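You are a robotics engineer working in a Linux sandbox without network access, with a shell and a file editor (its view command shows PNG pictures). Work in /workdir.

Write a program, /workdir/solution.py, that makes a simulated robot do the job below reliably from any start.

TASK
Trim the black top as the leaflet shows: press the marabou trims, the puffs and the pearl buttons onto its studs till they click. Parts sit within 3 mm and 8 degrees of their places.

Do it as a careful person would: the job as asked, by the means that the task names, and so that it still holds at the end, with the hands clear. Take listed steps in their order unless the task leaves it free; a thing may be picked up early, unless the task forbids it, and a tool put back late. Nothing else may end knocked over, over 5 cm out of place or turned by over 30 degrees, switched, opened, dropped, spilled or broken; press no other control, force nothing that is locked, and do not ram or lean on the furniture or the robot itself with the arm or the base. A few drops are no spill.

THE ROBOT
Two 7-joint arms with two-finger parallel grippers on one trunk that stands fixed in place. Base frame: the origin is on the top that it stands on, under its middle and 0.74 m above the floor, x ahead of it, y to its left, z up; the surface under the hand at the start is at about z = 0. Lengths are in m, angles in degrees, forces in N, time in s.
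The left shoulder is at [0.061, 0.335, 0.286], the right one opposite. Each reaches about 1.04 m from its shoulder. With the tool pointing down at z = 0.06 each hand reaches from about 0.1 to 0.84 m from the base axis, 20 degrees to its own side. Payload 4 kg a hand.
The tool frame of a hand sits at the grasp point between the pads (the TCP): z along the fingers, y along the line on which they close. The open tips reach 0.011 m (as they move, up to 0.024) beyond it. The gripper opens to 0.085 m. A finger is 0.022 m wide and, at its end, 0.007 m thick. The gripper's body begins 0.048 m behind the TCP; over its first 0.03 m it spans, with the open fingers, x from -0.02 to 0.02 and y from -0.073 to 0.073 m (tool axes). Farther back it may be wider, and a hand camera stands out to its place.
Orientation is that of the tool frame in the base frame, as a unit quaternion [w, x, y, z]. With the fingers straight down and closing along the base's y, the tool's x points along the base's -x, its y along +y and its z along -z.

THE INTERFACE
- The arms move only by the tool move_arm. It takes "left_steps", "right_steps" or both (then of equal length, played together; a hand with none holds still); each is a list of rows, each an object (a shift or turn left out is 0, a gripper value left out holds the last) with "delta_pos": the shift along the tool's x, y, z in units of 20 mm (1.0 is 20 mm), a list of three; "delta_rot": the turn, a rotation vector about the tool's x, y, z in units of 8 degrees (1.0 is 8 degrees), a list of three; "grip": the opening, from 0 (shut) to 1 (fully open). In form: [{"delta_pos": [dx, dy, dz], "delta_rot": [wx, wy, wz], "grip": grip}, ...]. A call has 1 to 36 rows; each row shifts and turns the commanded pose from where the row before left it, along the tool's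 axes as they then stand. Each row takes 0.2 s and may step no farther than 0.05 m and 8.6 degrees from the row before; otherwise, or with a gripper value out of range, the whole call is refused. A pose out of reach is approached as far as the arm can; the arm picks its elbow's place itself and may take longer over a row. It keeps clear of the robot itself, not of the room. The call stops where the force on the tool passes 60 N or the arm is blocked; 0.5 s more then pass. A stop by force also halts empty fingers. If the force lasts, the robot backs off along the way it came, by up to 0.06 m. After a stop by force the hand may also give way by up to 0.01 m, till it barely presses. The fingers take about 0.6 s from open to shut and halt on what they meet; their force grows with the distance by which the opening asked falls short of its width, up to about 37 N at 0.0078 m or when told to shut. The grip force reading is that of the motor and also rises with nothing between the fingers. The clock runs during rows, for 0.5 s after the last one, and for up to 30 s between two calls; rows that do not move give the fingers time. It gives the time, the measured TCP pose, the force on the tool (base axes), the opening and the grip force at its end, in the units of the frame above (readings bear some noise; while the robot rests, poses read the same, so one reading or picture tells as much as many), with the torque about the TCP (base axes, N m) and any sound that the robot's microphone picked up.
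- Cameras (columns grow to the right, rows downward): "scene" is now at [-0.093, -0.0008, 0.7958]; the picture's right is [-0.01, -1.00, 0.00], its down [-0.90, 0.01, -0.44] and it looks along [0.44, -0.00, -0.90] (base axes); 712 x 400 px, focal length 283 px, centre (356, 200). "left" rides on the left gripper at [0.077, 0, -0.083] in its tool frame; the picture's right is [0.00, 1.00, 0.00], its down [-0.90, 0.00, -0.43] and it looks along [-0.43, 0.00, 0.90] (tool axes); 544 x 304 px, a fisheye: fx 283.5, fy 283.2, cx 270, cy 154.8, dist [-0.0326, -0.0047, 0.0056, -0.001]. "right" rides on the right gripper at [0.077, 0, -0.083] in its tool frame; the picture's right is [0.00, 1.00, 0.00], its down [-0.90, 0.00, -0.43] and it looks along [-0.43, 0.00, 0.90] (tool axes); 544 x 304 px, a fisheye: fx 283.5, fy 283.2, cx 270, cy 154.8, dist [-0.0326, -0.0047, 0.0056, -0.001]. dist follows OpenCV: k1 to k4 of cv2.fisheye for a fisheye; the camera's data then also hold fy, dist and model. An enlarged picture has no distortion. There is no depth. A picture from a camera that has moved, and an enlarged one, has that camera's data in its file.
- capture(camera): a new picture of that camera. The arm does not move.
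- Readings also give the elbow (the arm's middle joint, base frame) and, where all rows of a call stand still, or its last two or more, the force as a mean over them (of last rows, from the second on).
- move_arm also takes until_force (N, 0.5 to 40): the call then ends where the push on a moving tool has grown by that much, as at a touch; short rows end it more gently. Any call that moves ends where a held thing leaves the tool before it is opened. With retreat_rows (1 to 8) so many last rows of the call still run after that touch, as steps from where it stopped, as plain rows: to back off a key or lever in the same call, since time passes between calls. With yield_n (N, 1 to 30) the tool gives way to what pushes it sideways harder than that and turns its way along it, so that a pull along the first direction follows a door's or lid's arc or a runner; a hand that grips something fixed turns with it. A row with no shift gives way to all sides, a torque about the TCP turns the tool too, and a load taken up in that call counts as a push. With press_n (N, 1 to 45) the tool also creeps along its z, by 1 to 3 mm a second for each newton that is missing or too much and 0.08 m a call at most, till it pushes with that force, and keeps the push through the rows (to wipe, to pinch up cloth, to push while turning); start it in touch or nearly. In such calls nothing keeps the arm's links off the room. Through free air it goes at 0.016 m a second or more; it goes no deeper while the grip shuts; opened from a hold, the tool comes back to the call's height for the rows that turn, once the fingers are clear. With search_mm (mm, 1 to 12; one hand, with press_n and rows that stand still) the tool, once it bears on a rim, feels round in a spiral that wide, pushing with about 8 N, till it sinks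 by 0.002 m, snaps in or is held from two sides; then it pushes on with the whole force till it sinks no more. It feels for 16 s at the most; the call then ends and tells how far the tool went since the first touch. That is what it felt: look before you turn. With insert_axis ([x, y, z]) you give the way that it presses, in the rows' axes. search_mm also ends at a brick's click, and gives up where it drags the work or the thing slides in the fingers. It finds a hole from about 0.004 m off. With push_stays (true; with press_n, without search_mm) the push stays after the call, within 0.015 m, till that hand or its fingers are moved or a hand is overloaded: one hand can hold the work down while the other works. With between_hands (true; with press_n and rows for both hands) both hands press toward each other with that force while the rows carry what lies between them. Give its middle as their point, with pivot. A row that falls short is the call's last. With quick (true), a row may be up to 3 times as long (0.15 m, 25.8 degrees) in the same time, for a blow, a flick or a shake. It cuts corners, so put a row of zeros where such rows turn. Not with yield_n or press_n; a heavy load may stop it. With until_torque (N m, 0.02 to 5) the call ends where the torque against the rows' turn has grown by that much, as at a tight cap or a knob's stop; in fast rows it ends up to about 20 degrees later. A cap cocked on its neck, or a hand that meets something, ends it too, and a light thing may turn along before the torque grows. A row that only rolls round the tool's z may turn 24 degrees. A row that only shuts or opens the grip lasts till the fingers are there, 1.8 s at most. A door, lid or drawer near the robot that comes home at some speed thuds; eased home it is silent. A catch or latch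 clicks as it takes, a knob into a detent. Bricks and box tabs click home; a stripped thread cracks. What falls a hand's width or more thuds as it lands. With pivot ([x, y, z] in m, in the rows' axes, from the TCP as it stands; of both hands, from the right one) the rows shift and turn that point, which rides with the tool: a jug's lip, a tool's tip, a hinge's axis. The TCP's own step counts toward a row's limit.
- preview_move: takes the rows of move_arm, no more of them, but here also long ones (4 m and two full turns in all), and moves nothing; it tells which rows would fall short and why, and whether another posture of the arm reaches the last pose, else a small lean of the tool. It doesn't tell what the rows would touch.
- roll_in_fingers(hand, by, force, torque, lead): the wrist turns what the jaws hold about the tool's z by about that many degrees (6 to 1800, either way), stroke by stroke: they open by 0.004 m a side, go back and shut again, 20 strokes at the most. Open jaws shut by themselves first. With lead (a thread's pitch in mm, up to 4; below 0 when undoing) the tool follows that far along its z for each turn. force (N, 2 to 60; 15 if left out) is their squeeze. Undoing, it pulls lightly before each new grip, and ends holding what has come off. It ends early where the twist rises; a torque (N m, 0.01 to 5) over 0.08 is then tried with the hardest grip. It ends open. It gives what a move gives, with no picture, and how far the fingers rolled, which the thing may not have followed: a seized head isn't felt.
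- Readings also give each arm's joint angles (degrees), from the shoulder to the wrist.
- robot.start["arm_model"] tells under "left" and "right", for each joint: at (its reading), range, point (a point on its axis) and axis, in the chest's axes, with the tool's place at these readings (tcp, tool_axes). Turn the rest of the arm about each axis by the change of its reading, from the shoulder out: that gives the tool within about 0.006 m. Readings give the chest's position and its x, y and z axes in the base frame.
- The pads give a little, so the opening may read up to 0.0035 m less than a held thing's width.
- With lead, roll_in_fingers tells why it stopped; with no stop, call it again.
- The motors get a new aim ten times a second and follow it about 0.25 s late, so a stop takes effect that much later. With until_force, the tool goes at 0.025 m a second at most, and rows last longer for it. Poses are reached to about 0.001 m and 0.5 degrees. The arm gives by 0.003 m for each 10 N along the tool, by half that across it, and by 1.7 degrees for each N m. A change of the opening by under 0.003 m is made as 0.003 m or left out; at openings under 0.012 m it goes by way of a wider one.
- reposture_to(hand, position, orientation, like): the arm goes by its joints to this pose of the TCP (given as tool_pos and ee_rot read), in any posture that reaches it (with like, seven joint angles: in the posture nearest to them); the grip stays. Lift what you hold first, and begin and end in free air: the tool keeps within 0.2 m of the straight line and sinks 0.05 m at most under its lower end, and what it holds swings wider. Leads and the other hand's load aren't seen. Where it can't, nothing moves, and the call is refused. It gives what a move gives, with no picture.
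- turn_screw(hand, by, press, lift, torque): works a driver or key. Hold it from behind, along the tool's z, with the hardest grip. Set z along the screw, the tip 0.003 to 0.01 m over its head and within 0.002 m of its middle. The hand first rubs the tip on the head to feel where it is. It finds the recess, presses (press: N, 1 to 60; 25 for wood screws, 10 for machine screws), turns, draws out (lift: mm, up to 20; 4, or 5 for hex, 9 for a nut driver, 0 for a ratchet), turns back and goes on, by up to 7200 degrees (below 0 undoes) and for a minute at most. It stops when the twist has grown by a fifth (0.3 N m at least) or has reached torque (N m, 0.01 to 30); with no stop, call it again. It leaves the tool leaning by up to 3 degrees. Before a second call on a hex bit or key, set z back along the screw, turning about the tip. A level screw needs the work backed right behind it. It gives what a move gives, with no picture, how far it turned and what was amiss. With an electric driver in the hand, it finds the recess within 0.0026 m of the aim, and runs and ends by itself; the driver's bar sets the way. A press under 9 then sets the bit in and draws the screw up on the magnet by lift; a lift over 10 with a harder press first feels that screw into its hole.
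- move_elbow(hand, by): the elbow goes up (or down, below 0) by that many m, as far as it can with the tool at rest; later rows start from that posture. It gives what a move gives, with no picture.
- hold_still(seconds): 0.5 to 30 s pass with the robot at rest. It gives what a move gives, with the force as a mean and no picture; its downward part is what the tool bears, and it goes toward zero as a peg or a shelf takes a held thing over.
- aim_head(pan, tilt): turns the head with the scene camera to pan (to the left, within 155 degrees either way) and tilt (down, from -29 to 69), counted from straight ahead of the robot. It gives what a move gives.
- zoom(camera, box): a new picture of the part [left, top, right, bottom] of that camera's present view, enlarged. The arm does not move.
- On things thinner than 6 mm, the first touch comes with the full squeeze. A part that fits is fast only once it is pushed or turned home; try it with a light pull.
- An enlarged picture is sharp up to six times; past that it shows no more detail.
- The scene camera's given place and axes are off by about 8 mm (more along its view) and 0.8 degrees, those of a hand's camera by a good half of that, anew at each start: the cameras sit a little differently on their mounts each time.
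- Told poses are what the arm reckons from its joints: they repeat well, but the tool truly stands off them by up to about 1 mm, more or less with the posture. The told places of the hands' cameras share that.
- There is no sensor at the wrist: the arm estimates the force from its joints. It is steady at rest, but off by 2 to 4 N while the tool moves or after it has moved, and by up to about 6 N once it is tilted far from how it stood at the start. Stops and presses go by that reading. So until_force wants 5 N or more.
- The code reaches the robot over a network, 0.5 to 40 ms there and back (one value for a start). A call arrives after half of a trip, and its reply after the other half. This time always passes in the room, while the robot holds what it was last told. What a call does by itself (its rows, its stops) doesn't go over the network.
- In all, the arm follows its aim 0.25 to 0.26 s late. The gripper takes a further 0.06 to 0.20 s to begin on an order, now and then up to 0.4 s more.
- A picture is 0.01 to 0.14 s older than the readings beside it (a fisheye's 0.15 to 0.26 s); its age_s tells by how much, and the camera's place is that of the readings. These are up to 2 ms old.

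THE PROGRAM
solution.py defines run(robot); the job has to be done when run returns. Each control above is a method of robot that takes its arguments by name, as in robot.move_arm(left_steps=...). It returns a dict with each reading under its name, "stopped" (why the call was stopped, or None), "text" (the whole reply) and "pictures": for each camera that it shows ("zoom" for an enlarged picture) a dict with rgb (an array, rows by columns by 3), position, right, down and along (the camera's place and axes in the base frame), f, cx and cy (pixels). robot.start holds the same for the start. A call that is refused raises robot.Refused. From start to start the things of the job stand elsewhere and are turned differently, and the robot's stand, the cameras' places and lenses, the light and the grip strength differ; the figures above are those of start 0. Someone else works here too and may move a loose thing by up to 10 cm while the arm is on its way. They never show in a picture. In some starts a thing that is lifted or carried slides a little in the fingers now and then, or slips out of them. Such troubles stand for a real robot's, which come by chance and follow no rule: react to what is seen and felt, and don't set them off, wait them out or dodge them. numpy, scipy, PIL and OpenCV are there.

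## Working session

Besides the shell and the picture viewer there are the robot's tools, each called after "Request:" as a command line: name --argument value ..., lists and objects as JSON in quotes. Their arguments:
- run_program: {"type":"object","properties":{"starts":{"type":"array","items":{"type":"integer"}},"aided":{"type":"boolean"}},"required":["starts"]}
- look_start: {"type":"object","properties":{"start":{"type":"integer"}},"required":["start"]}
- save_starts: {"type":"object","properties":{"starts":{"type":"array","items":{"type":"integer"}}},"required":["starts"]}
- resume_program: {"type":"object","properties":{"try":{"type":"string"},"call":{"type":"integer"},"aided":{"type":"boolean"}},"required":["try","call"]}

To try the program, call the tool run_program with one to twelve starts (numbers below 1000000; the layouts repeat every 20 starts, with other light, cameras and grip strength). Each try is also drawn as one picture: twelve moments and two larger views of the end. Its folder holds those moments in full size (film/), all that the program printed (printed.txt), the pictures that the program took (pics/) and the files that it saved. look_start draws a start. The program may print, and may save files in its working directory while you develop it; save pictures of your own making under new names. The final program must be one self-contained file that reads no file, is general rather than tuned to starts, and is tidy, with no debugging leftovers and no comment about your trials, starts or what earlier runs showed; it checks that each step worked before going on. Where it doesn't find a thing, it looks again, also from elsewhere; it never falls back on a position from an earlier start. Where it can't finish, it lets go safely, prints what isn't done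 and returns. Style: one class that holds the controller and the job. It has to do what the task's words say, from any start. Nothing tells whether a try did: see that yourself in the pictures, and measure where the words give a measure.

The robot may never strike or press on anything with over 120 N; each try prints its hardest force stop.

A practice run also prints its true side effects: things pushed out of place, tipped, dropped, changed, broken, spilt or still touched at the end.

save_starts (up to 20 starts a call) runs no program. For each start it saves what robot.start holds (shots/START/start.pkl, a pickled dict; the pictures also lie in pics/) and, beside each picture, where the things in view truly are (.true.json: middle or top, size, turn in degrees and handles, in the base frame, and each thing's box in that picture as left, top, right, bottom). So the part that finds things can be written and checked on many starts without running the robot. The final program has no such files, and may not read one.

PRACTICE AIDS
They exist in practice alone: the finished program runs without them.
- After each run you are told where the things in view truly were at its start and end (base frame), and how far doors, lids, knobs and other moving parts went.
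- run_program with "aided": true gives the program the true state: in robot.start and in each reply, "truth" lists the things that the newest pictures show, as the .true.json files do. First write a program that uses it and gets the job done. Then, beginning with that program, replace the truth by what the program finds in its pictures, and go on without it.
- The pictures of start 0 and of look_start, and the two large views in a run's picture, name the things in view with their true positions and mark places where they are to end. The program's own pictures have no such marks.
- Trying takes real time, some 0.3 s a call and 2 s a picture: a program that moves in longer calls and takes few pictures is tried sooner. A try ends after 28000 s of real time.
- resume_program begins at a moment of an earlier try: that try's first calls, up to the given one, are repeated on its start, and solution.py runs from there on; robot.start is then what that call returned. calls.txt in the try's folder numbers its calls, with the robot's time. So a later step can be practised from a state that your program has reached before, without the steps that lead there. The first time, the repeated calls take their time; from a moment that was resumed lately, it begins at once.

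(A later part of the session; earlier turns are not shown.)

```bash
cd /workdir; cat src/2_move* src/6_hand* src/8_job*
```

```text
    # ------------------------------------------------------------------ motion

    def call(self, control, **arguments):
        """Runs a control, and listens for a stud that snaps shut or pops open."""
        self.state = getattr(self.robot, control)(**arguments)
        heard = " ".join(line for line in self.state["text"].splitlines() if line.startswith("heard"))
        for sound in re.findall("snap|click|pop", heard):
            self.fast = sound != "pop"
        return self.state

    def play(self, hand, rows, **options):
        """Plays rows; returns why they were stopped, or None."""
        for first in range(0, len(rows), 36):
            if self.call("move_arm", **{hand + "_steps": rows[first:first + 36]}, **options)["stopped"]:
                return self.state["stopped"]
        return None

    @staticmethod
    def line(start, end, step=0.03, degrees=7.0):
        """Poses along the straight way between two poses, without the first."""
        rotvec = Rotation.from_matrix(start[1].T @ end[1]).as_rotvec()
        count = int(np.ceil(max(np.linalg.norm(end[0] - start[0]) / step,
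                                np.degrees(np.linalg.norm(rotvec)) / degrees, 1)))
        return [(start[0] + (end[0] - start[0]) * share, start[1] @ Rotation.from_rotvec(rotvec * share).as_matrix())
                for share in np.arange(1, count + 1) / count]

    def rows(self, hand, poses):
        """The rows that lead from the present pose through these."""
        poses = [self.pose(hand)] + poses
        return [{"delta_pos": (a[1].T @ (b[0] - a[0]) / 0.02).tolist(),
                 "delta_rot": (Rotation.from_matrix(a[1].T @ b[1]).as_rotvec(degrees=True) / 8).tolist()}
                for a, b in zip(poses, poses[1:])]

    def move(self, hand, pos, rot, step=0.03, **options):
        return self.play(hand, self.rows(hand, self.line(self.pose(hand), (pos, rot), step)), **options)

    def feel(self, hand, pos, rot, step=0.001):
        """Moves toward a pose till the tool meets something; returns whether it did.

        The force reading wanders, so a stop counts only once the tool gets no farther.
        """
        last = None
        while self.move(hand, pos, rot, step, until_force=5):
            here = self.pose(hand)[0]
            if np.linalg.norm(self.state[hand + "_wrist_force"]) > 10 or (
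                    last is not None and np.linalg.norm(here - last) < 0.0007):
                return True
            last = here
        return False

    def set_gap(self, hand, gap):
        self.play(hand, [{"grip": float(np.clip(gap / FULL_GAP, 0, 1))}])

    def trace(self, hand, q, poses, gap, keep, load=None):
        """The posture of an arm that has followed poses from posture q; None if it can't with `keep` to spare.

        `load` are points of a held part in the tool's frame; with one, more room is kept away from the way's ends.
        """
        margin = np.clip(self.headroom(hand, q) - 0.01, JOINT_MARGIN / 6, JOINT_MARGIN)
        for pos, rot in poses:
            extra = 0.0
            if load is not None:
                extra = 0.2 * min(np.linalg.norm((pos - end[0])[:2]) for end in (poses[0], poses[-1]))
                if self.room_clearance(load @ rot.T + pos).min() < min(extra - 0.002, KEEP):
                    return None
            q = self.follow(hand, q, pos, rot, margin)
            if q is None or self.clearance(hand, q, gap, self.resting[self.other(hand)]) < min(keep + extra, KEEP):
                return None
        return q

    def swing_clearance(self, hand, start, end, other):
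        """The least clearance on the way from one posture to another, joint by joint."""
        count = int(np.abs(end - start).max() / 0.06) + 2
        least = np.inf
        for q in np.linspace(start, end, count)[1:]:
            lowest = self.hand_balls(*self.forward(hand, q)[:2], self.gap(hand))[:, 2].min()
            least = min(least, self.clearance(hand, q, self.gap(hand), other), lowest - 0.03)
            if least < 0:
                break
        return least

    def swing_routes(self, hand, start, goal):
        """Series of postures that may lead from one to another: straight, through high ones, through scattered ones."""
        yield [goal]
        highs = [self.posture(hand, self.arms[hand].shoulder + [radius, 0, -0.05], pointing_down(0))
                 for radius in (0.36, 0.28)]
        middle = (start[0] + goal[0]) / 2
        for high, bearings in itertools.product(highs, (
                (middle, middle), (start[0], goal[0]), (start[0], start[0]), (goal[0], goal[0]), (0.0, 0.0))):
            yield [np.r_[bearing, high[1:6], q[6]] for bearing, q in zip(bearings, (start, goal))] + [goal]
        low, high = self.arms[hand].limits.T + [JOINT_MARGIN, -JOINT_MARGIN]
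        ends = np.array([start, goal])
        raised = np.array([np.r_[q[0], highs[0][1:6], q[6]] for q in ends])
        chance = np.random.default_rng(0)
        for _ in range(300):
            vias = np.clip(ends + (raised - ends) * chance.random((2, 7)) + chance.normal(0, 0.2, (2, 7)), low, high)
            yield [*vias, goal]

    def swing(self, hand, goal):
        """Takes an empty hand to a posture by its joints."""
        start, other = self.joints(hand), self.robot_balls(self.other(hand), self.joints(self.other(hand)))
        wanted = min([0.025] + [0.8 * self.clearance(hand, q, self.gap(hand), other) for q in (start, goal)])
        for route in self.swing_routes(hand, start, goal):
            if all(self.swing_clearance(hand, a, b, other) >= wanted for a, b in zip([start] + route, route)):
                for q in route:
                    self.reposture(hand, q)
                return
        raise RuntimeError(f"the {hand} arm finds no way")

    def reposture(self, hand, q):
        """Goes to a posture, in halves if the whole way is refused."""
        pos, rot, _, _ = self.forward(hand, q)
        x, y, z, w = Rotation.from_matrix(rot).as_quat()
        try:
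            self.call("reposture_to", hand=hand, position=pos.tolist(), orientation=[w, x, y, z],
                      like=np.degrees(q).tolist())
        except self.robot.Refused as refusal:
            if np.abs(q - self.joints(hand)).max() < 0.6:
                raise RuntimeError(f"the {hand} arm can't take a posture: {refusal}") from None
            self.reposture(hand, (q + self.joints(hand)) / 2)
            self.reposture(hand, q)
        if self.state["stopped"]:
            raise RuntimeError(f"the {hand} arm was stopped on its way")

    def note(self, text):
        print(f"[{self.state['t']:6.1f} s] {text}")

    def attempt(self, step, *arguments):
        """Does a step; returns whether it went through, and tells why if it didn't."""
        try:
            step(*arguments)
        except Exception as mishap:
            self.note(mishap)
            return False
        return True

    # ------------------------------------------------------------------ handling

    def held_part(self, hand, grasp):
        """Where the part in a hand is, by the tool's pose."""
        pos, rot = self.pose(hand)
        facing = rot @ grasp.rot.T
        return Part(grasp.kind, pos - facing @ grasp.pos, heading(facing[:, 0]))

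    def held_ends(self, hand, grasp):
        """How far each end of the part between the fingers lies from where it should; NaN where it isn't seen."""
        view, part = self.look(hand, CLOSE), self.held_part(hand, grasp)
        facing = turn("z", part.yaw)
        middle = part.pos + UP * KINDS[part.kind].waist
        along = (self.on_level(view, self.project(view, self.outline(part)), middle[2]) - middle) @ facing[:, 0]
        image = np.log(view.rgb.astype(np.float32) + 6) @ np.float32(CONTRAST[part.kind])
        outward = np.arange(-0.007, 0.0071, 0.0002)
        ends = []
        for end in (along.max(), along.min()):
            grid = lattice(end + np.sign(end) * outward, np.linspace(-0.003, 0.003, 25))
            profile = self.sample(view, image, grid @ facing.T + middle).mean(axis=1)
            fall = np.nan_to_num(-10 * ndimage.gaussian_filter1d(profile, 4, order=1, mode="nearest"))
            ends.append(np.sign(end) * outward[fall.argmax()] if fall.max() > 1.2 else np.nan)
        return np.array(ends)

    def holds(self, hand):
        return self.gap(hand) > 0.008

    def ready(self, hand, gap, q):
        """Takes an empty hand to a posture with its fingers at a gap, and the other arm out of the way."""
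        self.park(self.other(hand))
        self.set_gap(hand, gap)
        self.swing(hand, q)

    def withdraw(self, hand, distance=HOVER):
        """Draws a hand back along its fingers."""
        self.move(hand, *drawn_back(*self.pose(hand), distance))

    def let_go(self, hand, kind):
        self.set_gap(hand, 2 * KINDS[kind].radius + RELEASE)
        self.withdraw(hand)

    def lose(self, kind, how):
        """Notes that a part lies nobody knows where or which way up, and ends the step."""
        self.dropped.add(kind)
        self.astray = True
        raise RuntimeError(f"the {kind} {how}")

    def sight(self, hand, expected, reach=0.012):
        """A part as the hand above it sees it. One that has gone astray may be taken unseen."""
        self.note_parts(self.look(hand, CLOSE))
        self.parts = [part for part in self.parts if part is not expected]
        for part in self.loose(expected.kind):
            swivel = wrap(part.yaw - expected.yaw, 180) if KINDS[part.kind].half else 0.0
            if np.linalg.norm(part.pos - expected.pos) < reach and abs(swivel) < 1000 * reach:
                part.yaw = expected.yaw + swivel
                return part
        if not self.astray:
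            raise RuntimeError(f"the {expected.kind} isn't seen where it lay")
        self.forget_glimpses()
        return expected

    def grip(self, hand, grasp, part, stop):
        """Goes down round a part and shuts the fingers; returns what went wrong, or None."""
        pos, rot = self.tool_at(grasp, stop)
        self.move(hand, *drawn_back(pos, rot, 0.035))
        if self.feel(hand, pos + UP * 0.003 * bool(grasp.roll), rot, 0.004) and (self.pose(hand)[0] - pos)[2] > 0.004:
            return "the fingers met something on their way round"
        if part.tilt == 0 and not (np.abs(self.held_ends(hand, grasp)) < 0.004).any():
            return "the fingers aren't round"
        if grasp.roll:
            # The lower finger rises as it shuts, unless it bears on the table.
            self.feel(hand, pos - UP * 0.003, rot)
        self.set_gap(hand, 0)
        if not self.holds(hand) or self.gap(hand) > 2 * KINDS[part.kind].radius + 0.004:
            return "the fingers didn't get"
        return None

    def note_miss(self, plan):
        """Keeps the plan's grip from being tried again."""
        self.misses.append((plan.hand, *self.tool_at(plan.grasp, np.r_[plan.part.pos, plan.pick.yaw])))

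    def pick(self, plan):
        """Grips the plan's part; returns the stop at which it is held."""
        hand, grasp, kind = plan.hand, plan.grasp, plan.part.kind
        self.note_miss(plan)
        self.ready(hand, grasp.gap, plan.pick.hover)
        part = self.sight(hand, plan.part)
        if plan.part.tilt:
            part.pos = plan.part.pos
        stop = np.r_[part.pos, plan.pick.yaw + part.yaw - plan.part.yaw]
        if not self.fingers_fit(self.tool_at(grasp, stop), grasp.gap, part):
            raise RuntimeError(f"there is no room for the fingers beside the {kind}")
        trouble = self.grip(hand, grasp, part, stop)
        if trouble:
            self.set_gap(hand, grasp.gap)
            self.withdraw(hand)
            self.note_parts(self.look(hand, WIDE))
            raise RuntimeError(f"{trouble} the {kind}")
        self.misses.pop()
        self.parts = [other for other in self.parts if other is not part]
        held = self.held_part(hand, grasp)
        return np.r_[held.pos[:2], stop[2], stop[3] + wrap(held.yaw - stop[3])]

    def check_hold(self, hand, grasp):
        """Ends the step, with the hand clear, if the part has slipped out of it."""
        if not self.holds(hand):
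            self.withdraw(hand, 0.05)
            self.lose(grasp.kind, "has slipped out of the fingers")

    def carry(self, hand, grasp, poses):
        """Carries the held part through these poses, or sets it down where the arm is stopped."""
        if self.play(hand, self.rows(hand, poses)):
            self.call("hold_still", seconds=0.5)
            if self.holds(hand):
                self.set_down(hand, grasp, 0.06)
                self.lose(grasp.kind, "was set down where the arm was stopped")
        self.check_hold(hand, grasp)

    def set_down(self, hand, grasp, depth):
        """Lowers the held part till it stands, by `depth` at the most, and lets go of it."""
        pos, rot = self.pose(hand)
        self.feel(hand, pos - UP * depth, rot, 0.002)
        self.check_hold(hand, grasp)
        self.let_go(hand, grasp.kind)

    def sight_studs(self, hand, place):
        """Where a place lies by the studs near it, as the hand above it sees them; from the side if they are hidden."""
        pos, rot = self.pose(hand)
        aside = rot[:, 1] * [1, 1, 0] * 0.025 * np.sign(rot[:, 1] @ (self.from_board((0, 0)) - pos))
        offsets, weights = [np.zeros(3)], [40.0]
        for again in (False, True):
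            if again:
                self.move(hand, pos + aside, rot)
            view = self.look(hand, WIDE)
            pixels, which = self.match_studs(view, 0.005)
            expected = self.from_board(STUDS[which], STUD_Z)
            offsets += list(self.on_level(view, pixels, STUD_Z) - expected)
            weights += list(1 / (0.06 ** 2 + np.sum((expected - place.pos) ** 2, axis=1)))
            if sum(weights) > 180:
                break
        return place.pos + np.average(offsets, axis=0, weights=weights)

    def press(self, hand, force, **options):
        """Presses straight down, giving way sideways unless told otherwise."""
        options = options or {"yield_n": 3}
        self.play(hand, [{}] * 6, press_n=force, insert_axis=(self.pose(hand)[1].T @ -UP).tolist(), **options)

    def push_home(self, hand, pos, first):
        """Presses ever harder till it clicks, as long as the tool stays near a position; then eases off."""
        for force in (*range(first, 46, 10), None):
            off = self.pose(hand)[0] - pos
            if self.fast or np.linalg.norm(off[:2]) > 0.006 or off[2] < -0.003:
                break
            if force:
                self.press(hand, force)
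            else:
                self.move(hand, self.pose(hand)[0] - UP * 0.002, self.pose(hand)[1])
        self.press(hand, 5)

    def seat(self, hand, grasp, stop):
        """Feels the held part onto its studs and presses it; returns whether it sits on them, fast or not.

        A part that slides off a stud is set on again, a little against the way it slid.
        """
        pos, rot = self.tool_at(grasp, stop)
        self.fast = False
        aim = pos
        for _ in range(3):
            self.carry(hand, grasp, [(np.r_[aim[:2], self.pose(hand)[0][2]], rot)])
            if not self.feel(hand, aim + UP * 0.009, rot, 0.004):
                self.feel(hand, aim - UP * 0.005, rot)
            if self.holds(hand) and 0.0013 < (self.pose(hand)[0] - pos)[2] < 0.007:
                self.press(hand, 15, search_mm=4)
            if self.holds(hand) and (self.pose(hand)[0] - pos)[2] < 0.007:
                self.push_home(hand, pos, 15)
            off = self.pose(hand)[0] - pos
            if self.fast or not self.holds(hand) or (off[2] < -0.002 and np.linalg.norm(off[:2]) < 0.005):
                return True
            self.carry(hand, grasp, [(self.pose(hand)[0] + UP * 0.012, rot), (pos + off * [1, 1, 0] + UP * 0.022, rot)])
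            aim = aim - 0.0025 * off * [1, 1, 0] / np.linalg.norm(off[:2]).clip(0.002)
        return False

    def tamp(self, hand, grasp, stop):
        """Presses a part that sits on its studs with the shut finger tips."""
        pos, rot = self.tamping_pose(grasp, stop)
        here = self.pose(hand)[0]
        level = max(here[2], pos[2] + 0.008)
        self.move(hand, np.r_[here[:2], level], rot)
        self.set_gap(hand, 0)
        self.move(hand, np.r_[pos[:2], level], rot)
        self.feel(hand, pos - UP * 0.004, rot)
        if abs((self.pose(hand)[0] - pos)[2]) < 0.003:
            self.push_home(hand, pos, 25)

    def fasten(self, hand, grasp, place, stop, offset):
        """Fastens the part that is held above a place, `offset` along it from the grasp; returns whether it let go."""
        stop = np.r_[self.sight_studs(hand, place), stop[3]]
        if not self.seat(hand, grasp, stop - np.r_[turn("z", stop[3])[:, 0] * offset, 0]):
            return False
        if self.holds(hand):
            self.set_gap(hand, 2 * KINDS[grasp.kind].radius + RELEASE)
        if not self.fast:
            self.tamp(hand, grasp, stop)
        self.withdraw(hand)
        if not self.fast:
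            self.lose(grasp.kind, "hasn't clicked")
        self.placed.append(place)
        return True

    def carry_out(self, plan):
        """Takes a part to the plan's target: onto its studs, or to a spot of the table."""
        hand, grasp, target = plan.hand, plan.grasp, plan.target
        start, end = self.pick(plan), np.r_[target.pos, plan.put.yaw]
        ends = self.held_ends(hand, grasp) if target in self.places else [0.0]
        stops = self.route(hand, self.joints(hand), grasp, start, end, 0.6 * plan.keep)
        if not stops or not np.isfinite(ends).any():
            self.note_miss(plan)
            self.let_go(hand, grasp.kind)
            self.parts.append(plan.part)
            raise RuntimeError(f"the {grasp.kind} can't be carried in this grip")
        self.carry(hand, grasp, self.way(grasp, stops))
        if target in self.places:
            if self.fasten(hand, grasp, target, end, np.nanmean(ends)):
                return
            self.note(f"the {grasp.kind} won't go on, and goes back for a new grip")
            self.carry(hand, grasp, self.way(grasp, [np.r_[self.held_part(hand, grasp).pos, end[3]]] + stops[:0:-1]))
            self.dropped.add(grasp.kind)
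            target = replace(plan.part, tilt=None)
        self.set_down(hand, grasp, stops[-1][2] + 0.001)
        self.parts.append(replace(target, tilt=0.0 if target.tilt == 0 else None))
        self.astray = False

    # ------------------------------------------------------------------ the job

    def get_bearings(self):
        """Measures the board, the cameras, the leaflet and the walls."""
        self.find_board()
        self.guess_room()
        self.park(*HANDS)
        boards = []
        for hand in HANDS:
            self.calibrate(hand)
            boards.append(self.board)
            self.park(hand)
        self.board = np.mean(boards, axis=0)
        self.guess_room()
        self.measure_room()
        self.places = [Part(kind, self.from_board(spot, SEAT_Z), self.board[2] + 90)
                       for kind, spots in PLACES.items() for spot in spots]

    def advance(self, place):
        """Does the next thing that is needed to get a part onto a place."""
        kind = place.kind
        if self.astray or not self.loose(kind):
            self.survey()
            self.forget_glimpses()
            stray = self.find_stray(kind)
            self.astray = stray is not None
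            if stray:
                return self.rescue(stray)
        if not self.loose(kind):
            self.search(kind)
        standing = [part for part in self.loose(kind) if part.tilt == 0]
        if standing:
            plan = self.make_plan(standing, place)
            return self.carry_out(plan) if plan else self.shove(standing[self.patience % len(standing)])
        if not self.loose(kind):
            self.patience -= 5
            raise RuntimeError(f"no loose {kind} can be found")
        return self.stand_up(max(self.loose(kind), key=lambda part: (part.tilt is not None, part.whole)))

    def recover(self, kind):
        """After a mishap: sets down what a hand still holds, lifts the hands clear and looks over the table."""
        for hand in HANDS:
            pos, rot = self.pose(hand)
            if self.holds(hand) and self.state[hand + "_grip_force"] > 10:
                self.feel(hand, np.r_[pos[:2], TIP], rot, 0.002)
                self.let_go(hand, kind)
                self.dropped.add(kind)
                self.astray = True
            elif pos[2] < 0.08:
                self.withdraw(hand)
        self.survey()

    def fill(self, place):
        """Works at a place till a part has clicked onto it, or too much has gone wrong."""
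        self.survey()
        self.before, self.misses, self.patience = self.overview, [], 12
        for _ in range(30):
            if not self.attempt(self.advance, place):
                self.attempt(self.recover, place.kind)
                self.patience -= 1
            if place in self.placed or self.patience <= 0:
                break

    def work(self):
        if self.attempt(self.get_bearings):
            for place in self.places:
                self.attempt(self.fill, place)
            self.attempt(self.park, *HANDS)
        missing = [kind for kind, spots in PLACES.items() for _ in spots]
        for place in self.placed:
            missing.remove(place.kind)
        print(f"Not done: {', '.join(missing)}." if missing else "All parts have clicked onto their studs.")
```

```bash
cd /workdir; cat src/7_stray*; grep -n "leaflet\|LEAFLET" src/*; cat dev/t38.py dev/t39.py dev/t40.py
```

```text
    # ------------------------------------------------------------------ parts that have slipped

    def ground_height(self, points):
        """The height of what lies under these points: table, board, cups or parts."""
        x, y, _ = self.to_board(points).T
        bulge = 1 - np.sum(((np.column_stack([x, np.abs(y)]) - CUP_MIDDLE[:2]) / CUP_HALF[:2]) ** 2, axis=1)
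        heights = [(self.off_board(points) < 0) * (BOARD_Z + CUP_HALF[2] * np.sqrt(np.maximum(bulge, 0)))]
        for part in self.parts + self.placed:
            shape = KINDS[part.kind]
            over = self.part_clearance(points * [1, 1, 0] + UP * (part.pos[2] + shape.waist), part) < -0.003
            heights.append(over * (part.pos[2] + shape.outline[-1][1] - 0.002))
        return np.max(heights, axis=0)

    def rest_line(self, part):
        """The height and the slope of a part's foot where it has come down on uneven ground."""
        steps = np.linspace(0.001, KINDS[part.kind].half + 0.004, 12)[:, None]
        reach = steps * turn("z", part.yaw)[:, 0]
        ahead, behind = self.ground_height(part.pos + reach)[:, None], self.ground_height(part.pos - reach)
        slopes = (ahead - behind) / (steps + steps.T)
        levels = ahead - slopes * steps
        return levels.max(), slopes.flat[levels.argmax()]

    def forget_glimpses(self):
        """Forgets slipped parts that were seen only in part at the board's rim: they may not lie on the table."""
        self.parts = [part for part in self.parts if part.tilt is not None or part.whole > 0.9
                      or self.off_board(self.outline(part)).min() > 0.015]

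    def novelty(self, view, before, kind):
        """How surely each pixel shows a part of this kind that is new since an earlier picture, and not a known one."""
        self.read_colours(view)
        now, then = (np.log(cv2.GaussianBlur(shot.rgb.astype(np.float32), (0, 0), 1.5) + 6) for shot in (view, before))
        change = now - then
        change -= np.median(change[~view.foreign], axis=0)
        known = self.silhouette(view, [self.outline(part) for part in self.parts])
        known = ndimage.binary_dilation(known, iterations=3)
        return np.clip(np.abs(change).max(axis=2) / 0.2, 0, 1) * (view.masks[kind] & ~view.foreign & ~known)

    def find_stray(self, kind):
        """A part that has come to lie on the board or against something, as the head's pictures show it; or None."""
        grid = self.board_grid(np.arange(TABLE_FRONT, 0.4, 0.0015), np.arange(TABLE_RIGHT, 0.65, 0.0015), 0.025)
        maps = np.zeros((*grid.shape[:2], 3), np.float32)
        for view, before in zip(self.overview, self.before):
            seen = self.sample(view, np.dstack([
                self.novelty(view, before, kind), cv2.GaussianBlur(self.brightness(view), (0, 0), 1.0),
                ndimage.binary_erosion(before.masks["black trim"], iterations=3)]).astype(np.float32), grid)
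            maps = np.where(np.isnan(seen), maps, seen)
        evidence, shade, cloth = maps.transpose(2, 0, 1)
        score, part = self.match_shape(kind, grid, [(evidence, -1, -0.002, 1)])
        if score < 0.35:
            return None
        if kind == "black trim":
            # On the black cloth its shadow is all that is new; the trim itself shows by its even shade and dark edge.
            outward = self.part_clearance(grid + UP * TRIM.waist, part)
            near = ndimage.find_objects(np.int8(outward < 0.03))[0]
            shade = np.clip(shade - np.median(shade[outward < 0]), -0.4, 0.25)
            part = self.match_shape(kind, grid[near], [
                ((evidence * (outward < 0.015))[near], -1, -0.002, 1),
                ((np.abs(shade - 0.08) * cloth)[near], -0.007, -0.003, -3),
                ((shade * cloth)[near], -0.0005, 0.002, -3)])[1]
        shape, sides = KINDS[kind], np.array([1, -1])
        pixels = self.project(self.scene_view, part.pos + np.outer(sides * shape.half, turn("z", part.yaw)[:, 0]))
        for _ in range(3):
            level, slope = self.rest_line(part)
            heights = level + sides[:, None] * slope * shape.half + shape.waist + 0.001
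            ends = self.on_level(self.scene_view, pixels, heights)
            part = Part(kind, np.r_[ends.mean(axis=0)[:2], level], heading(ends[0] - ends[1]), tilt=None)
        return part

    def rescue(self, part):
        """Takes a stray part, as low down as there is room for the fingers, to where it can be looked at."""
        if self.leeway(part, part) < 0.006 and self.way_out(part):
            return self.shove(part)
        lowest = max(min(part.pos[2], BOARD_Z), part.pos[2] - 0.008) - 0.007 * (len(self.misses) % 2)
        levels = np.arange(max(lowest, 0), part.pos[2] + 0.0075, 0.0035)
        plan = self.fetch_plan([replace(part, pos=np.r_[part.pos[:2], level]) for level in levels], self.handy)
        return self.carry_out(plan) if plan else self.shove(part)

    # ------------------------------------------------------------------ parts that have toppled

    def lane(self, part, length=0.08):
        """A hand, its posture above a trim, and the side toward which there is room to roll the trim; or None."""
        for hand, side, camera in itertools.product(self.nearer_hands(part.pos), (90, 270), (0, 180)):
            way, rot = turn("z", part.yaw + side)[:, 0], pointing_down(part.yaw + side + camera)
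            stages = [replace(part, pos=part.pos + way * ahead) for ahead in np.linspace(0.015, length - 0.005, 5)]
            if min(self.leeway(stage, part) for stage in stages) < 0.005:
                continue
            poses = [(part.pos + way * ahead + UP * height, rot) for ahead, height in (
                (0, 0.12), (-0.008, 0.08), (-0.008, 0.033), (length / 2, 0.033), (length, 0.033), (length, 0.08),
                (length - 0.02, 0.12))]
            q = self.posture(hand, *poses[0])
            if q is not None and self.trace(hand, q, poses, 0.0, KEEP) is not None:
                return hand, q, side
        return None

    def touch_top(self, hand, spot, rot):
        """Brings the shut finger tips down on a trim over a spot of the table; returns the height of its top."""
        self.move(hand, spot + UP * (TIP + 0.03), rot)
        if not self.feel(hand, spot + UP * (TIP + 0.009), rot):
            self.withdraw(hand)
            raise RuntimeError("the trim isn't felt where it was seen")
        return self.pose(hand)[0][2] - TIP

    def ease_up(self, hand):
        """Lifts the finger tips off a trim, so slowly that it doesn't spring away."""
        pos, rot = self.pose(hand)
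        self.move(hand, pos + UP * 0.014, rot, 0.0008)

    def stroke(self, hand, spot, rot, travel):
        """Bears on a trim over a spot of the table, and draws the finger tips across it."""
        self.touch_top(hand, spot, rot)
        start = self.pose(hand)[0] - UP * 0.0015
        self.play(hand, self.rows(hand, self.line((start, rot), (start + travel, rot), 0.002)))
        self.ease_up(hand)

    def way_out(self, part):
        """A short lane for a trim that lies on the table, or None."""
        return self.lane(part, 0.035) if KINDS[part.kind].half and part.pos[2] < 0.005 else None

    def shove(self, part):
        """Rolls or drags a trim away from what it lies against, as the fingers can't get round it."""
        lane = self.way_out(part)
        if not lane:
            raise RuntimeError(f"the {part.kind} can't be reached")
        hand, q, side = lane
        way = turn("z", part.yaw + side)[:, 0]
        self.ready(hand, 0, q)
        self.parts = [other for other in self.parts if other is not part]
        self.stroke(hand, part.pos * [1, 1, 0] + 0.002 * way, self.pose(hand)[1], 0.03 * way - 0.001 * UP)
        self.withdraw(hand)
        self.lose(part.kind, "was pushed out of a tight spot")

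    def roll_up(self, part, hand, q, side):
        """Rolls a trim under the finger tips, like a pencil, till its height shows that it stands on its sockets.

        On its back it is lower than upright, and on its side higher. From its back it is tipped by its far edge.
        """
        self.ready(hand, 0, q)
        camera = heading(self.pose(hand)[1][:, 0]) - part.yaw
        for _ in range(7):
            part = self.sight(hand, part, 0.03)
            way, rot = turn("z", part.yaw + side)[:, 0], pointing_down(part.yaw + camera)
            excess = self.touch_top(hand, part.pos, rot) - TRIM.outline[-1][1]
            self.ease_up(hand)
            if -0.002 < excess < 0.0013:
                part.tilt = 0
                return self.withdraw(hand)
            ahead, length, descent = (0.013, 0.014, 0.0045) if excess < 0 else (-0.006, 0.032, 0.001)
            self.stroke(hand, part.pos + ahead * way, rot, length * way - descent * UP)
            part.pos = part.pos + 0.5 * length * way
            self.move(hand, part.pos + UP * 0.12, rot)
        raise RuntimeError(f"the {part.kind} won't roll upright")

    def viewpoints(self, part):
        """A hand, and its postures that look at a part aslant from all round; None if there is no room for them."""
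        for hand in self.nearer_hands(part.pos):
            postures = []
            for side in (0, 120, 240):
                for pitch, swivel in itertools.product((-22, -10), (0, 15, -15, 30, -30)):
                    rot = pointing_down(side + swivel, pitch)
                    q = self.posture(hand, part.pos + UP * 0.01 - rot @ [-0.01, 0, 0.1], rot)
                    if q is not None and self.clearance(hand, q, FULL_GAP, self.resting[self.other(hand)]) > KEEP:
                        postures.append(q)
                        break
                else:
                    break
            else:
                return hand, sorted(postures, key=lambda q: q[6])
        return None

    def fit_lie(self, views, part):
        """The largest area of its colour that a round part explains in these views if it lies so, and where."""
        shape = KINDS[part.kind]
        facing = turn("z", part.yaw) @ turn("y", part.tilt)
        ring = np.array([turn("z", angle)[:, 0] for angle in range(0, 360, 20)])
        body, cap = (np.vstack([ring * radius + UP * (z - shape.outline[-1][1] / 2) for radius, z in rings]) @ facing.T
                     for rings in (shape.body, shape.cap))
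        middle = part.pos - UP * np.r_[body, cap][:, 2].min()
        span = np.arange(-0.025, 0.025, 0.0005)
        grid, area = middle + lattice(span, span), 0.0
        for view in views:
            drawn = self.silhouette(view, [middle + body])
            if cap.mean(axis=0) @ (view.position - middle) > 0:
                drawn &= ~self.silhouette(view, [middle + cap])
            rows, columns = ndimage.find_objects(np.int8(self.silhouette(view, [middle + body, middle + cap])))[0]
            anchor = self.project(view, middle).round().astype(int) - [columns.start, rows.start]
            votes = np.float32(np.where(view.masks[part.kind], 1, -1) * ~view.hidden)
            votes = cv2.filter2D(votes, -1, np.float32(drawn[rows, columns]), anchor=anchor.tolist())
            pixel = np.linalg.norm(middle - view.position) / view.f
            area += np.nan_to_num(self.sample(view, votes, grid)) * pixel ** 2
        return area.max(), replace(part, pos=grid.reshape(-1, 3)[area.argmax()] * [1, 1, 0], whole=1.0)

    def inspect(self, part, hand, postures):
        """Looks at a round part from all round, to learn where and which way up it lies."""
        views, shape = [], KINDS[part.kind]
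        for q in postures:
            self.ready(hand, FULL_GAP, q)
            views.append(self.look(hand, CLOSE))
            self.read_colours(views[-1])
        self.parts.remove(part)
        level = [(0, 0), (0, 180)]
        for lies in (level, level + list(itertools.product(range(0, 360, 12), shape.tilts))):
            area, part = max((self.fit_lie(views, replace(part, yaw=yaw, tilt=tilt)) for yaw, tilt in lies),
                             key=lambda fit: fit[0])
        if area < 1.5 * shape.radius ** 2:
            raise RuntimeError(f"the {part.kind} isn't seen where it lay")
        self.parts = [other for other in self.parts if self.part_clearance(part.pos, other) > 0.002] + [part]
        self.note(f"the {part.kind} lies {'toppled' if part.tilt else 'upright'}")

    def turning(self, part, pose, swing):
        """The tool's poses that lift a toppled round part a little and swing it toward upright."""
        middle = part.pos + UP * (KINDS[part.kind].radius - 0.002)
        rotvecs = np.linspace(0, -swing, 14)[:, None] * turn("z", part.yaw)[:, 1]
        return [(middle + UP * 0.012 + swung @ (pose[0] - middle), swung @ pose[1])
                for swung in Rotation.from_rotvec(rotvecs, degrees=True).as_matrix()]

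    def turn_plan(self, part):
        """A plan to grip a toppled round part with a leaning hand that ends leaning the other way, or None."""
        for leans, hand, sign in itertools.product(KINDS[part.kind].leans, self.nearer_hands(part.pos), (1, -1)):
            lean, counter = np.multiply(leans, min(part.tilt / 90, 1))
            grasp, swing = self.make_grasp(part.kind, sign * lean, 0, 0, 0.014), lean + counter
            for pick in sorted(self.stances(hand, grasp, part, grasp.gap, KEEP), key=lambda stance: stance.cost):
                start = self.tool_at(grasp, np.r_[part.pos, pick.yaw])
                for yaw in (pick.yaw, pick.yaw + 180) if part.tilt == 180 else (part.yaw,):
                    poses = self.turning(replace(part, yaw=yaw), start, swing)
                    pos, rot = poses[-1]
                    poses.append(drawn_back(pos, rot, HOVER))
                    if (-rot[2, 2] > np.cos(np.radians(counter + 2))
                            and self.fingers_fit((pos - UP * 0.002, rot), grasp.gap, part)
                            and self.trace(hand, pick.q, poses, grasp.gap, KEEP) is not None):
                        return SimpleNamespace(hand=hand, grasp=grasp, part=part, pick=pick, yaw=yaw, swing=swing)
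        return None

    def turn_over(self, plan):
        """Grips a toppled round part, swings it toward upright and sets it down again."""
        hand, grasp = plan.hand, plan.grasp
        part = Part(grasp.kind, self.pick(plan)[:3], plan.yaw, tilt=None)
        self.carry(hand, grasp, self.turning(part, self.pose(hand), plan.swing))
        self.set_down(hand, grasp, 0.02)
        self.parts.append(part)

    def handy(self, part):
        """Whether a part could be stood up where it lies, even if it lay a little askew."""
        askew = [replace(part, yaw=part.yaw + swivel) for swivel in (0, -7, 7)]
        if KINDS[part.kind].half:
            return all(map(self.lane, askew))
        return self.viewpoints(part) and (not part.tilt or all(map(self.turn_plan, askew)))

    def stand_up(self, part):
        """One step toward having a part upright: rolls, inspects or turns it, or makes room for that."""
        if KINDS[part.kind].half:
            lane = self.lane(part)
            if lane:
                return self.roll_up(part, *lane)
        elif part.tilt is None:
            viewpoints = self.viewpoints(part)
            if viewpoints:
                return self.inspect(part, *viewpoints)
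        else:
            plan = self.turn_plan(part)
            if plan:
                return self.turn_over(plan)
        plan = self.fetch_plan([part], self.handy)
        return self.carry_out(plan) if plan else self.shove(part)
src/0_head.py:1:"""Trims the black top: buttons, white trims, black trims and puffs, in the leaflet's order."""
src/0_head.py:35:LEAFLET_FOOT, LEAFLET_RIDGE = np.array([0.0965, 0.21, 0.0]), np.array([0.055, 0.21, 0.265])
src/1_kin.py:108:    def leaflet_clearance(self, points):
src/1_kin.py:109:        """Distance of each point from the leaflet, a wedge that leans back toward the wall."""
src/1_kin.py:110:        x, y, yaw = self.room.leaflet
src/1_kin.py:112:        slope = LEAFLET_RIDGE - LEAFLET_FOOT * [-1, 1, 1]
src/1_kin.py:113:        before = (local - LEAFLET_RIDGE) @ [-slope[2], 0, slope[0]] / np.linalg.norm(slope)
src/1_kin.py:114:        return beyond(np.stack([np.abs(local[..., 1]) - LEAFLET_FOOT[1],
src/1_kin.py:115:                                np.maximum(before, local[..., 2] - LEAFLET_RIDGE[2])], axis=-1))
src/1_kin.py:118:        """Distance of each point from the walls, the leaflet, the head's mast and the arms' bases."""
src/1_kin.py:120:        leaflet = self.leaflet_clearance(points)
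src/1_kin.py:124:        return np.minimum.reduce([room.back - points[:, 0], room.left - points[:, 1], leaflet, *bases, *mast])
src/4_parts.py:5:        """Until they are measured, the leaflet and the walls are taken to be close round the board."""
src/4_parts.py:6:        leaflet = self.from_board((BOARD_MIDDLE[0] + BOARD_HALF[0] + LEAFLET_FOOT[0] + 0.01, 0.0))
src/4_parts.py:7:        self.room = SimpleNamespace(leaflet=np.r_[leaflet[:2], self.board[2]],
src/4_parts.py:8:                                    back=leaflet[0] + LEAFLET_FOOT[0], left=leaflet[1] + 0.6)
src/4_parts.py:10:    def measure_leaflet(self, view):
src/4_parts.py:11:        """Fits the light face of the leaflet to the picture by its top and side edges."""
src/4_parts.py:12:        slope = LEAFLET_RIDGE - LEAFLET_FOOT * [-1, 1, 1]
src/4_parts.py:13:        sides = [(LEAFLET_RIDGE * [1, side, 1] - share * slope, [0, side, 0])
src/4_parts.py:15:        ridge = [(LEAFLET_RIDGE * [1, share, 1], slope / np.linalg.norm(slope)) for share in np.linspace(-1, 1, 20)]
src/4_parts.py:18:        x, y, yaw = self.room.leaflet
src/4_parts.py:20:        best = (0.0, self.room.leaflet)
src/4_parts.py:27:        self.room.leaflet = best[1]
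src/4_parts.py:30:        """The walls stand where the table's colour ends, behind the leaflet and to the left."""
src/4_parts.py:31:        x, y, _ = self.room.leaflet
src/4_parts.py:40:                tint[self.robot_mask(view) | self.leaflet_mask(view)] = np.nan
src/4_parts.py:50:        """With both arms at rest: fits the head's camera to the studs, then finds leaflet and walls."""
src/4_parts.py:58:        self.measure_leaflet(view)
src/4_parts.py:120:    def leaflet_mask(self, view):
src/4_parts.py:121:        """The pixels in which the leaflet may be seen."""
src/4_parts.py:122:        x, y, yaw = self.room.leaflet
src/4_parts.py:123:        wedge = np.vstack([corners(0, LEAFLET_FOOT + 0.004), LEAFLET_RIDGE * [1, 1.02, 1.02],
src/4_parts.py:124:                           LEAFLET_RIDGE * [1, -1.02, 1.02]])
src/4_parts.py:147:        view.hidden = view.foreign | self.leaflet_mask(view) | self.board_mask(view)
src/8_job.py:5:        """Measures the board, the cameras, the leaflet and the walls."""
from t6 import *
t=setup(2); t.parts=[p for p in t.parts if p.kind!='button']
p=Part('button',np.array([.651,-.188,0])); t.parts.append(p)
for lean in (25,35,45):
  for gs in t.grasps('button',[lean],(0,)):
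    for g in gs:
      for h in ('right',):
        best=[]
        for yaw in range(0,360,15):
            pos,rot=t.tool_at(g,np.r_[p.pos,yaw]); q=t.posture(h,pos,rot)
            if q is not None: best.append((round(t.clearance(h,q,g.gap,t.resting['left']),3),yaw,t.fingers_fit((pos,rot),g.gap,p)))
        print(lean,g.gap,g.pos[0]>0,sorted(best)[-2:],len(t.stances(h,g,p,g.gap,.005)))
place=Part('button',t.from_board(PLACES['button'][2],SEAT_Z),90.); t.places.append(place)
t0=time.time(); P=t.make_plan([p],place); print(P and (P.hand,P.grasp.pos,P.keep),time.time()-t0)
from vw import *
ims=[]
for d in sorted(glob.glob('/workdir/runs/03[056]_start*'))+sorted(glob.glob('/workdir/runs/029_start*')):
    name=d.split('/')[-1].replace('_start','s'); t,V=ld(name); x,y,yaw=t.room.leaflet
    for i,v in enumerate(V):
        if v.camera=='scene': continue
        side=np.sign(v.position[1]-y); P=np.array([[.03,side*.21,.03],[-.03,side*.21,.02],[.07,side*.21,.0]])@turn('z',yaw).T+[x,y,0]
        px=t.project(v,P)
        if (px>30).all() and (px[:,0]<v.rgb.shape[1]-30).all() and (px[:,1]<v.rgb.shape[0]*.75).all() and abs(v.position[1]-y)>.27 and np.linalg.norm(v.position-P[0])<.4:
            im=v.rgb[...,::-1].copy()
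            for yy,c in ((.21,(0,0,255)),):
                Q=np.array([[-.0965,side*yy,0],[.055,side*yy,.265],[.0965,side*yy,0]])@turn('z',yaw).T+[x,y,0]
                Q=np.vstack([np.linspace(Q[k],Q[(k+1)%3],30) for k in range(3)]); Q=Q[(Q-v.position)@v.axes[:,2]>.03]
                for p in t.project(v,Q): cv2.circle(im,tuple(np.clip(p,-9999,9999).astype(int).tolist()),1,c,-1)
            o=np.zeros((544,544,3),'u1'); o[:im.shape[0],:im.shape[1]]=im[:544,:544]; cv2.putText(o,f'{name}:{i}',(3,12),0,.4,(0,0,255)); ims.append(o); break
    if len(ims)==6: break
ims+=[ims[0]*0]*(-len(ims)%3)
cv2.imwrite('/workdir/v/a.png',np.vstack([np.hstack(ims[i:i+3]) for i in range(0,len(ims),3)]))
from t6 import *
t=setup(2); t.parts=[]
for kind in ('button','puff'):
  for leans,step in (((17,25,35,45),15),((17,25,35,45),5),((17,25,35,45,55),5),((17,25,35,45,55,62),5)):
    print(kind,leans,step)
    for dx in (.015,.02,.03,.04,.05,.06,.08,.11):
        row=[]
        for dy in (.015,.02,.025,.03,.04,.05,.06):
            p=np.array([t.room.back-dx,-.16-dy,0]); best=-1
            for lean in leans:
              for s in (1,-1):
                g=t.make_grasp(kind,s*lean,0,0,.008)
                for yaw in range(0,360,step):
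                    pos,rot=t.tool_at(g,np.r_[p,yaw]); b=t.hand_balls(pos,rot,g.gap)
                    if (b[:,2]+.004-b[:,3]).min()>.0015: best=max(best,(t.room_clearance(b[:,:3])-b[:,3]).min())
            row.append(round(best*1000))
        print('  ',dx,row)
```

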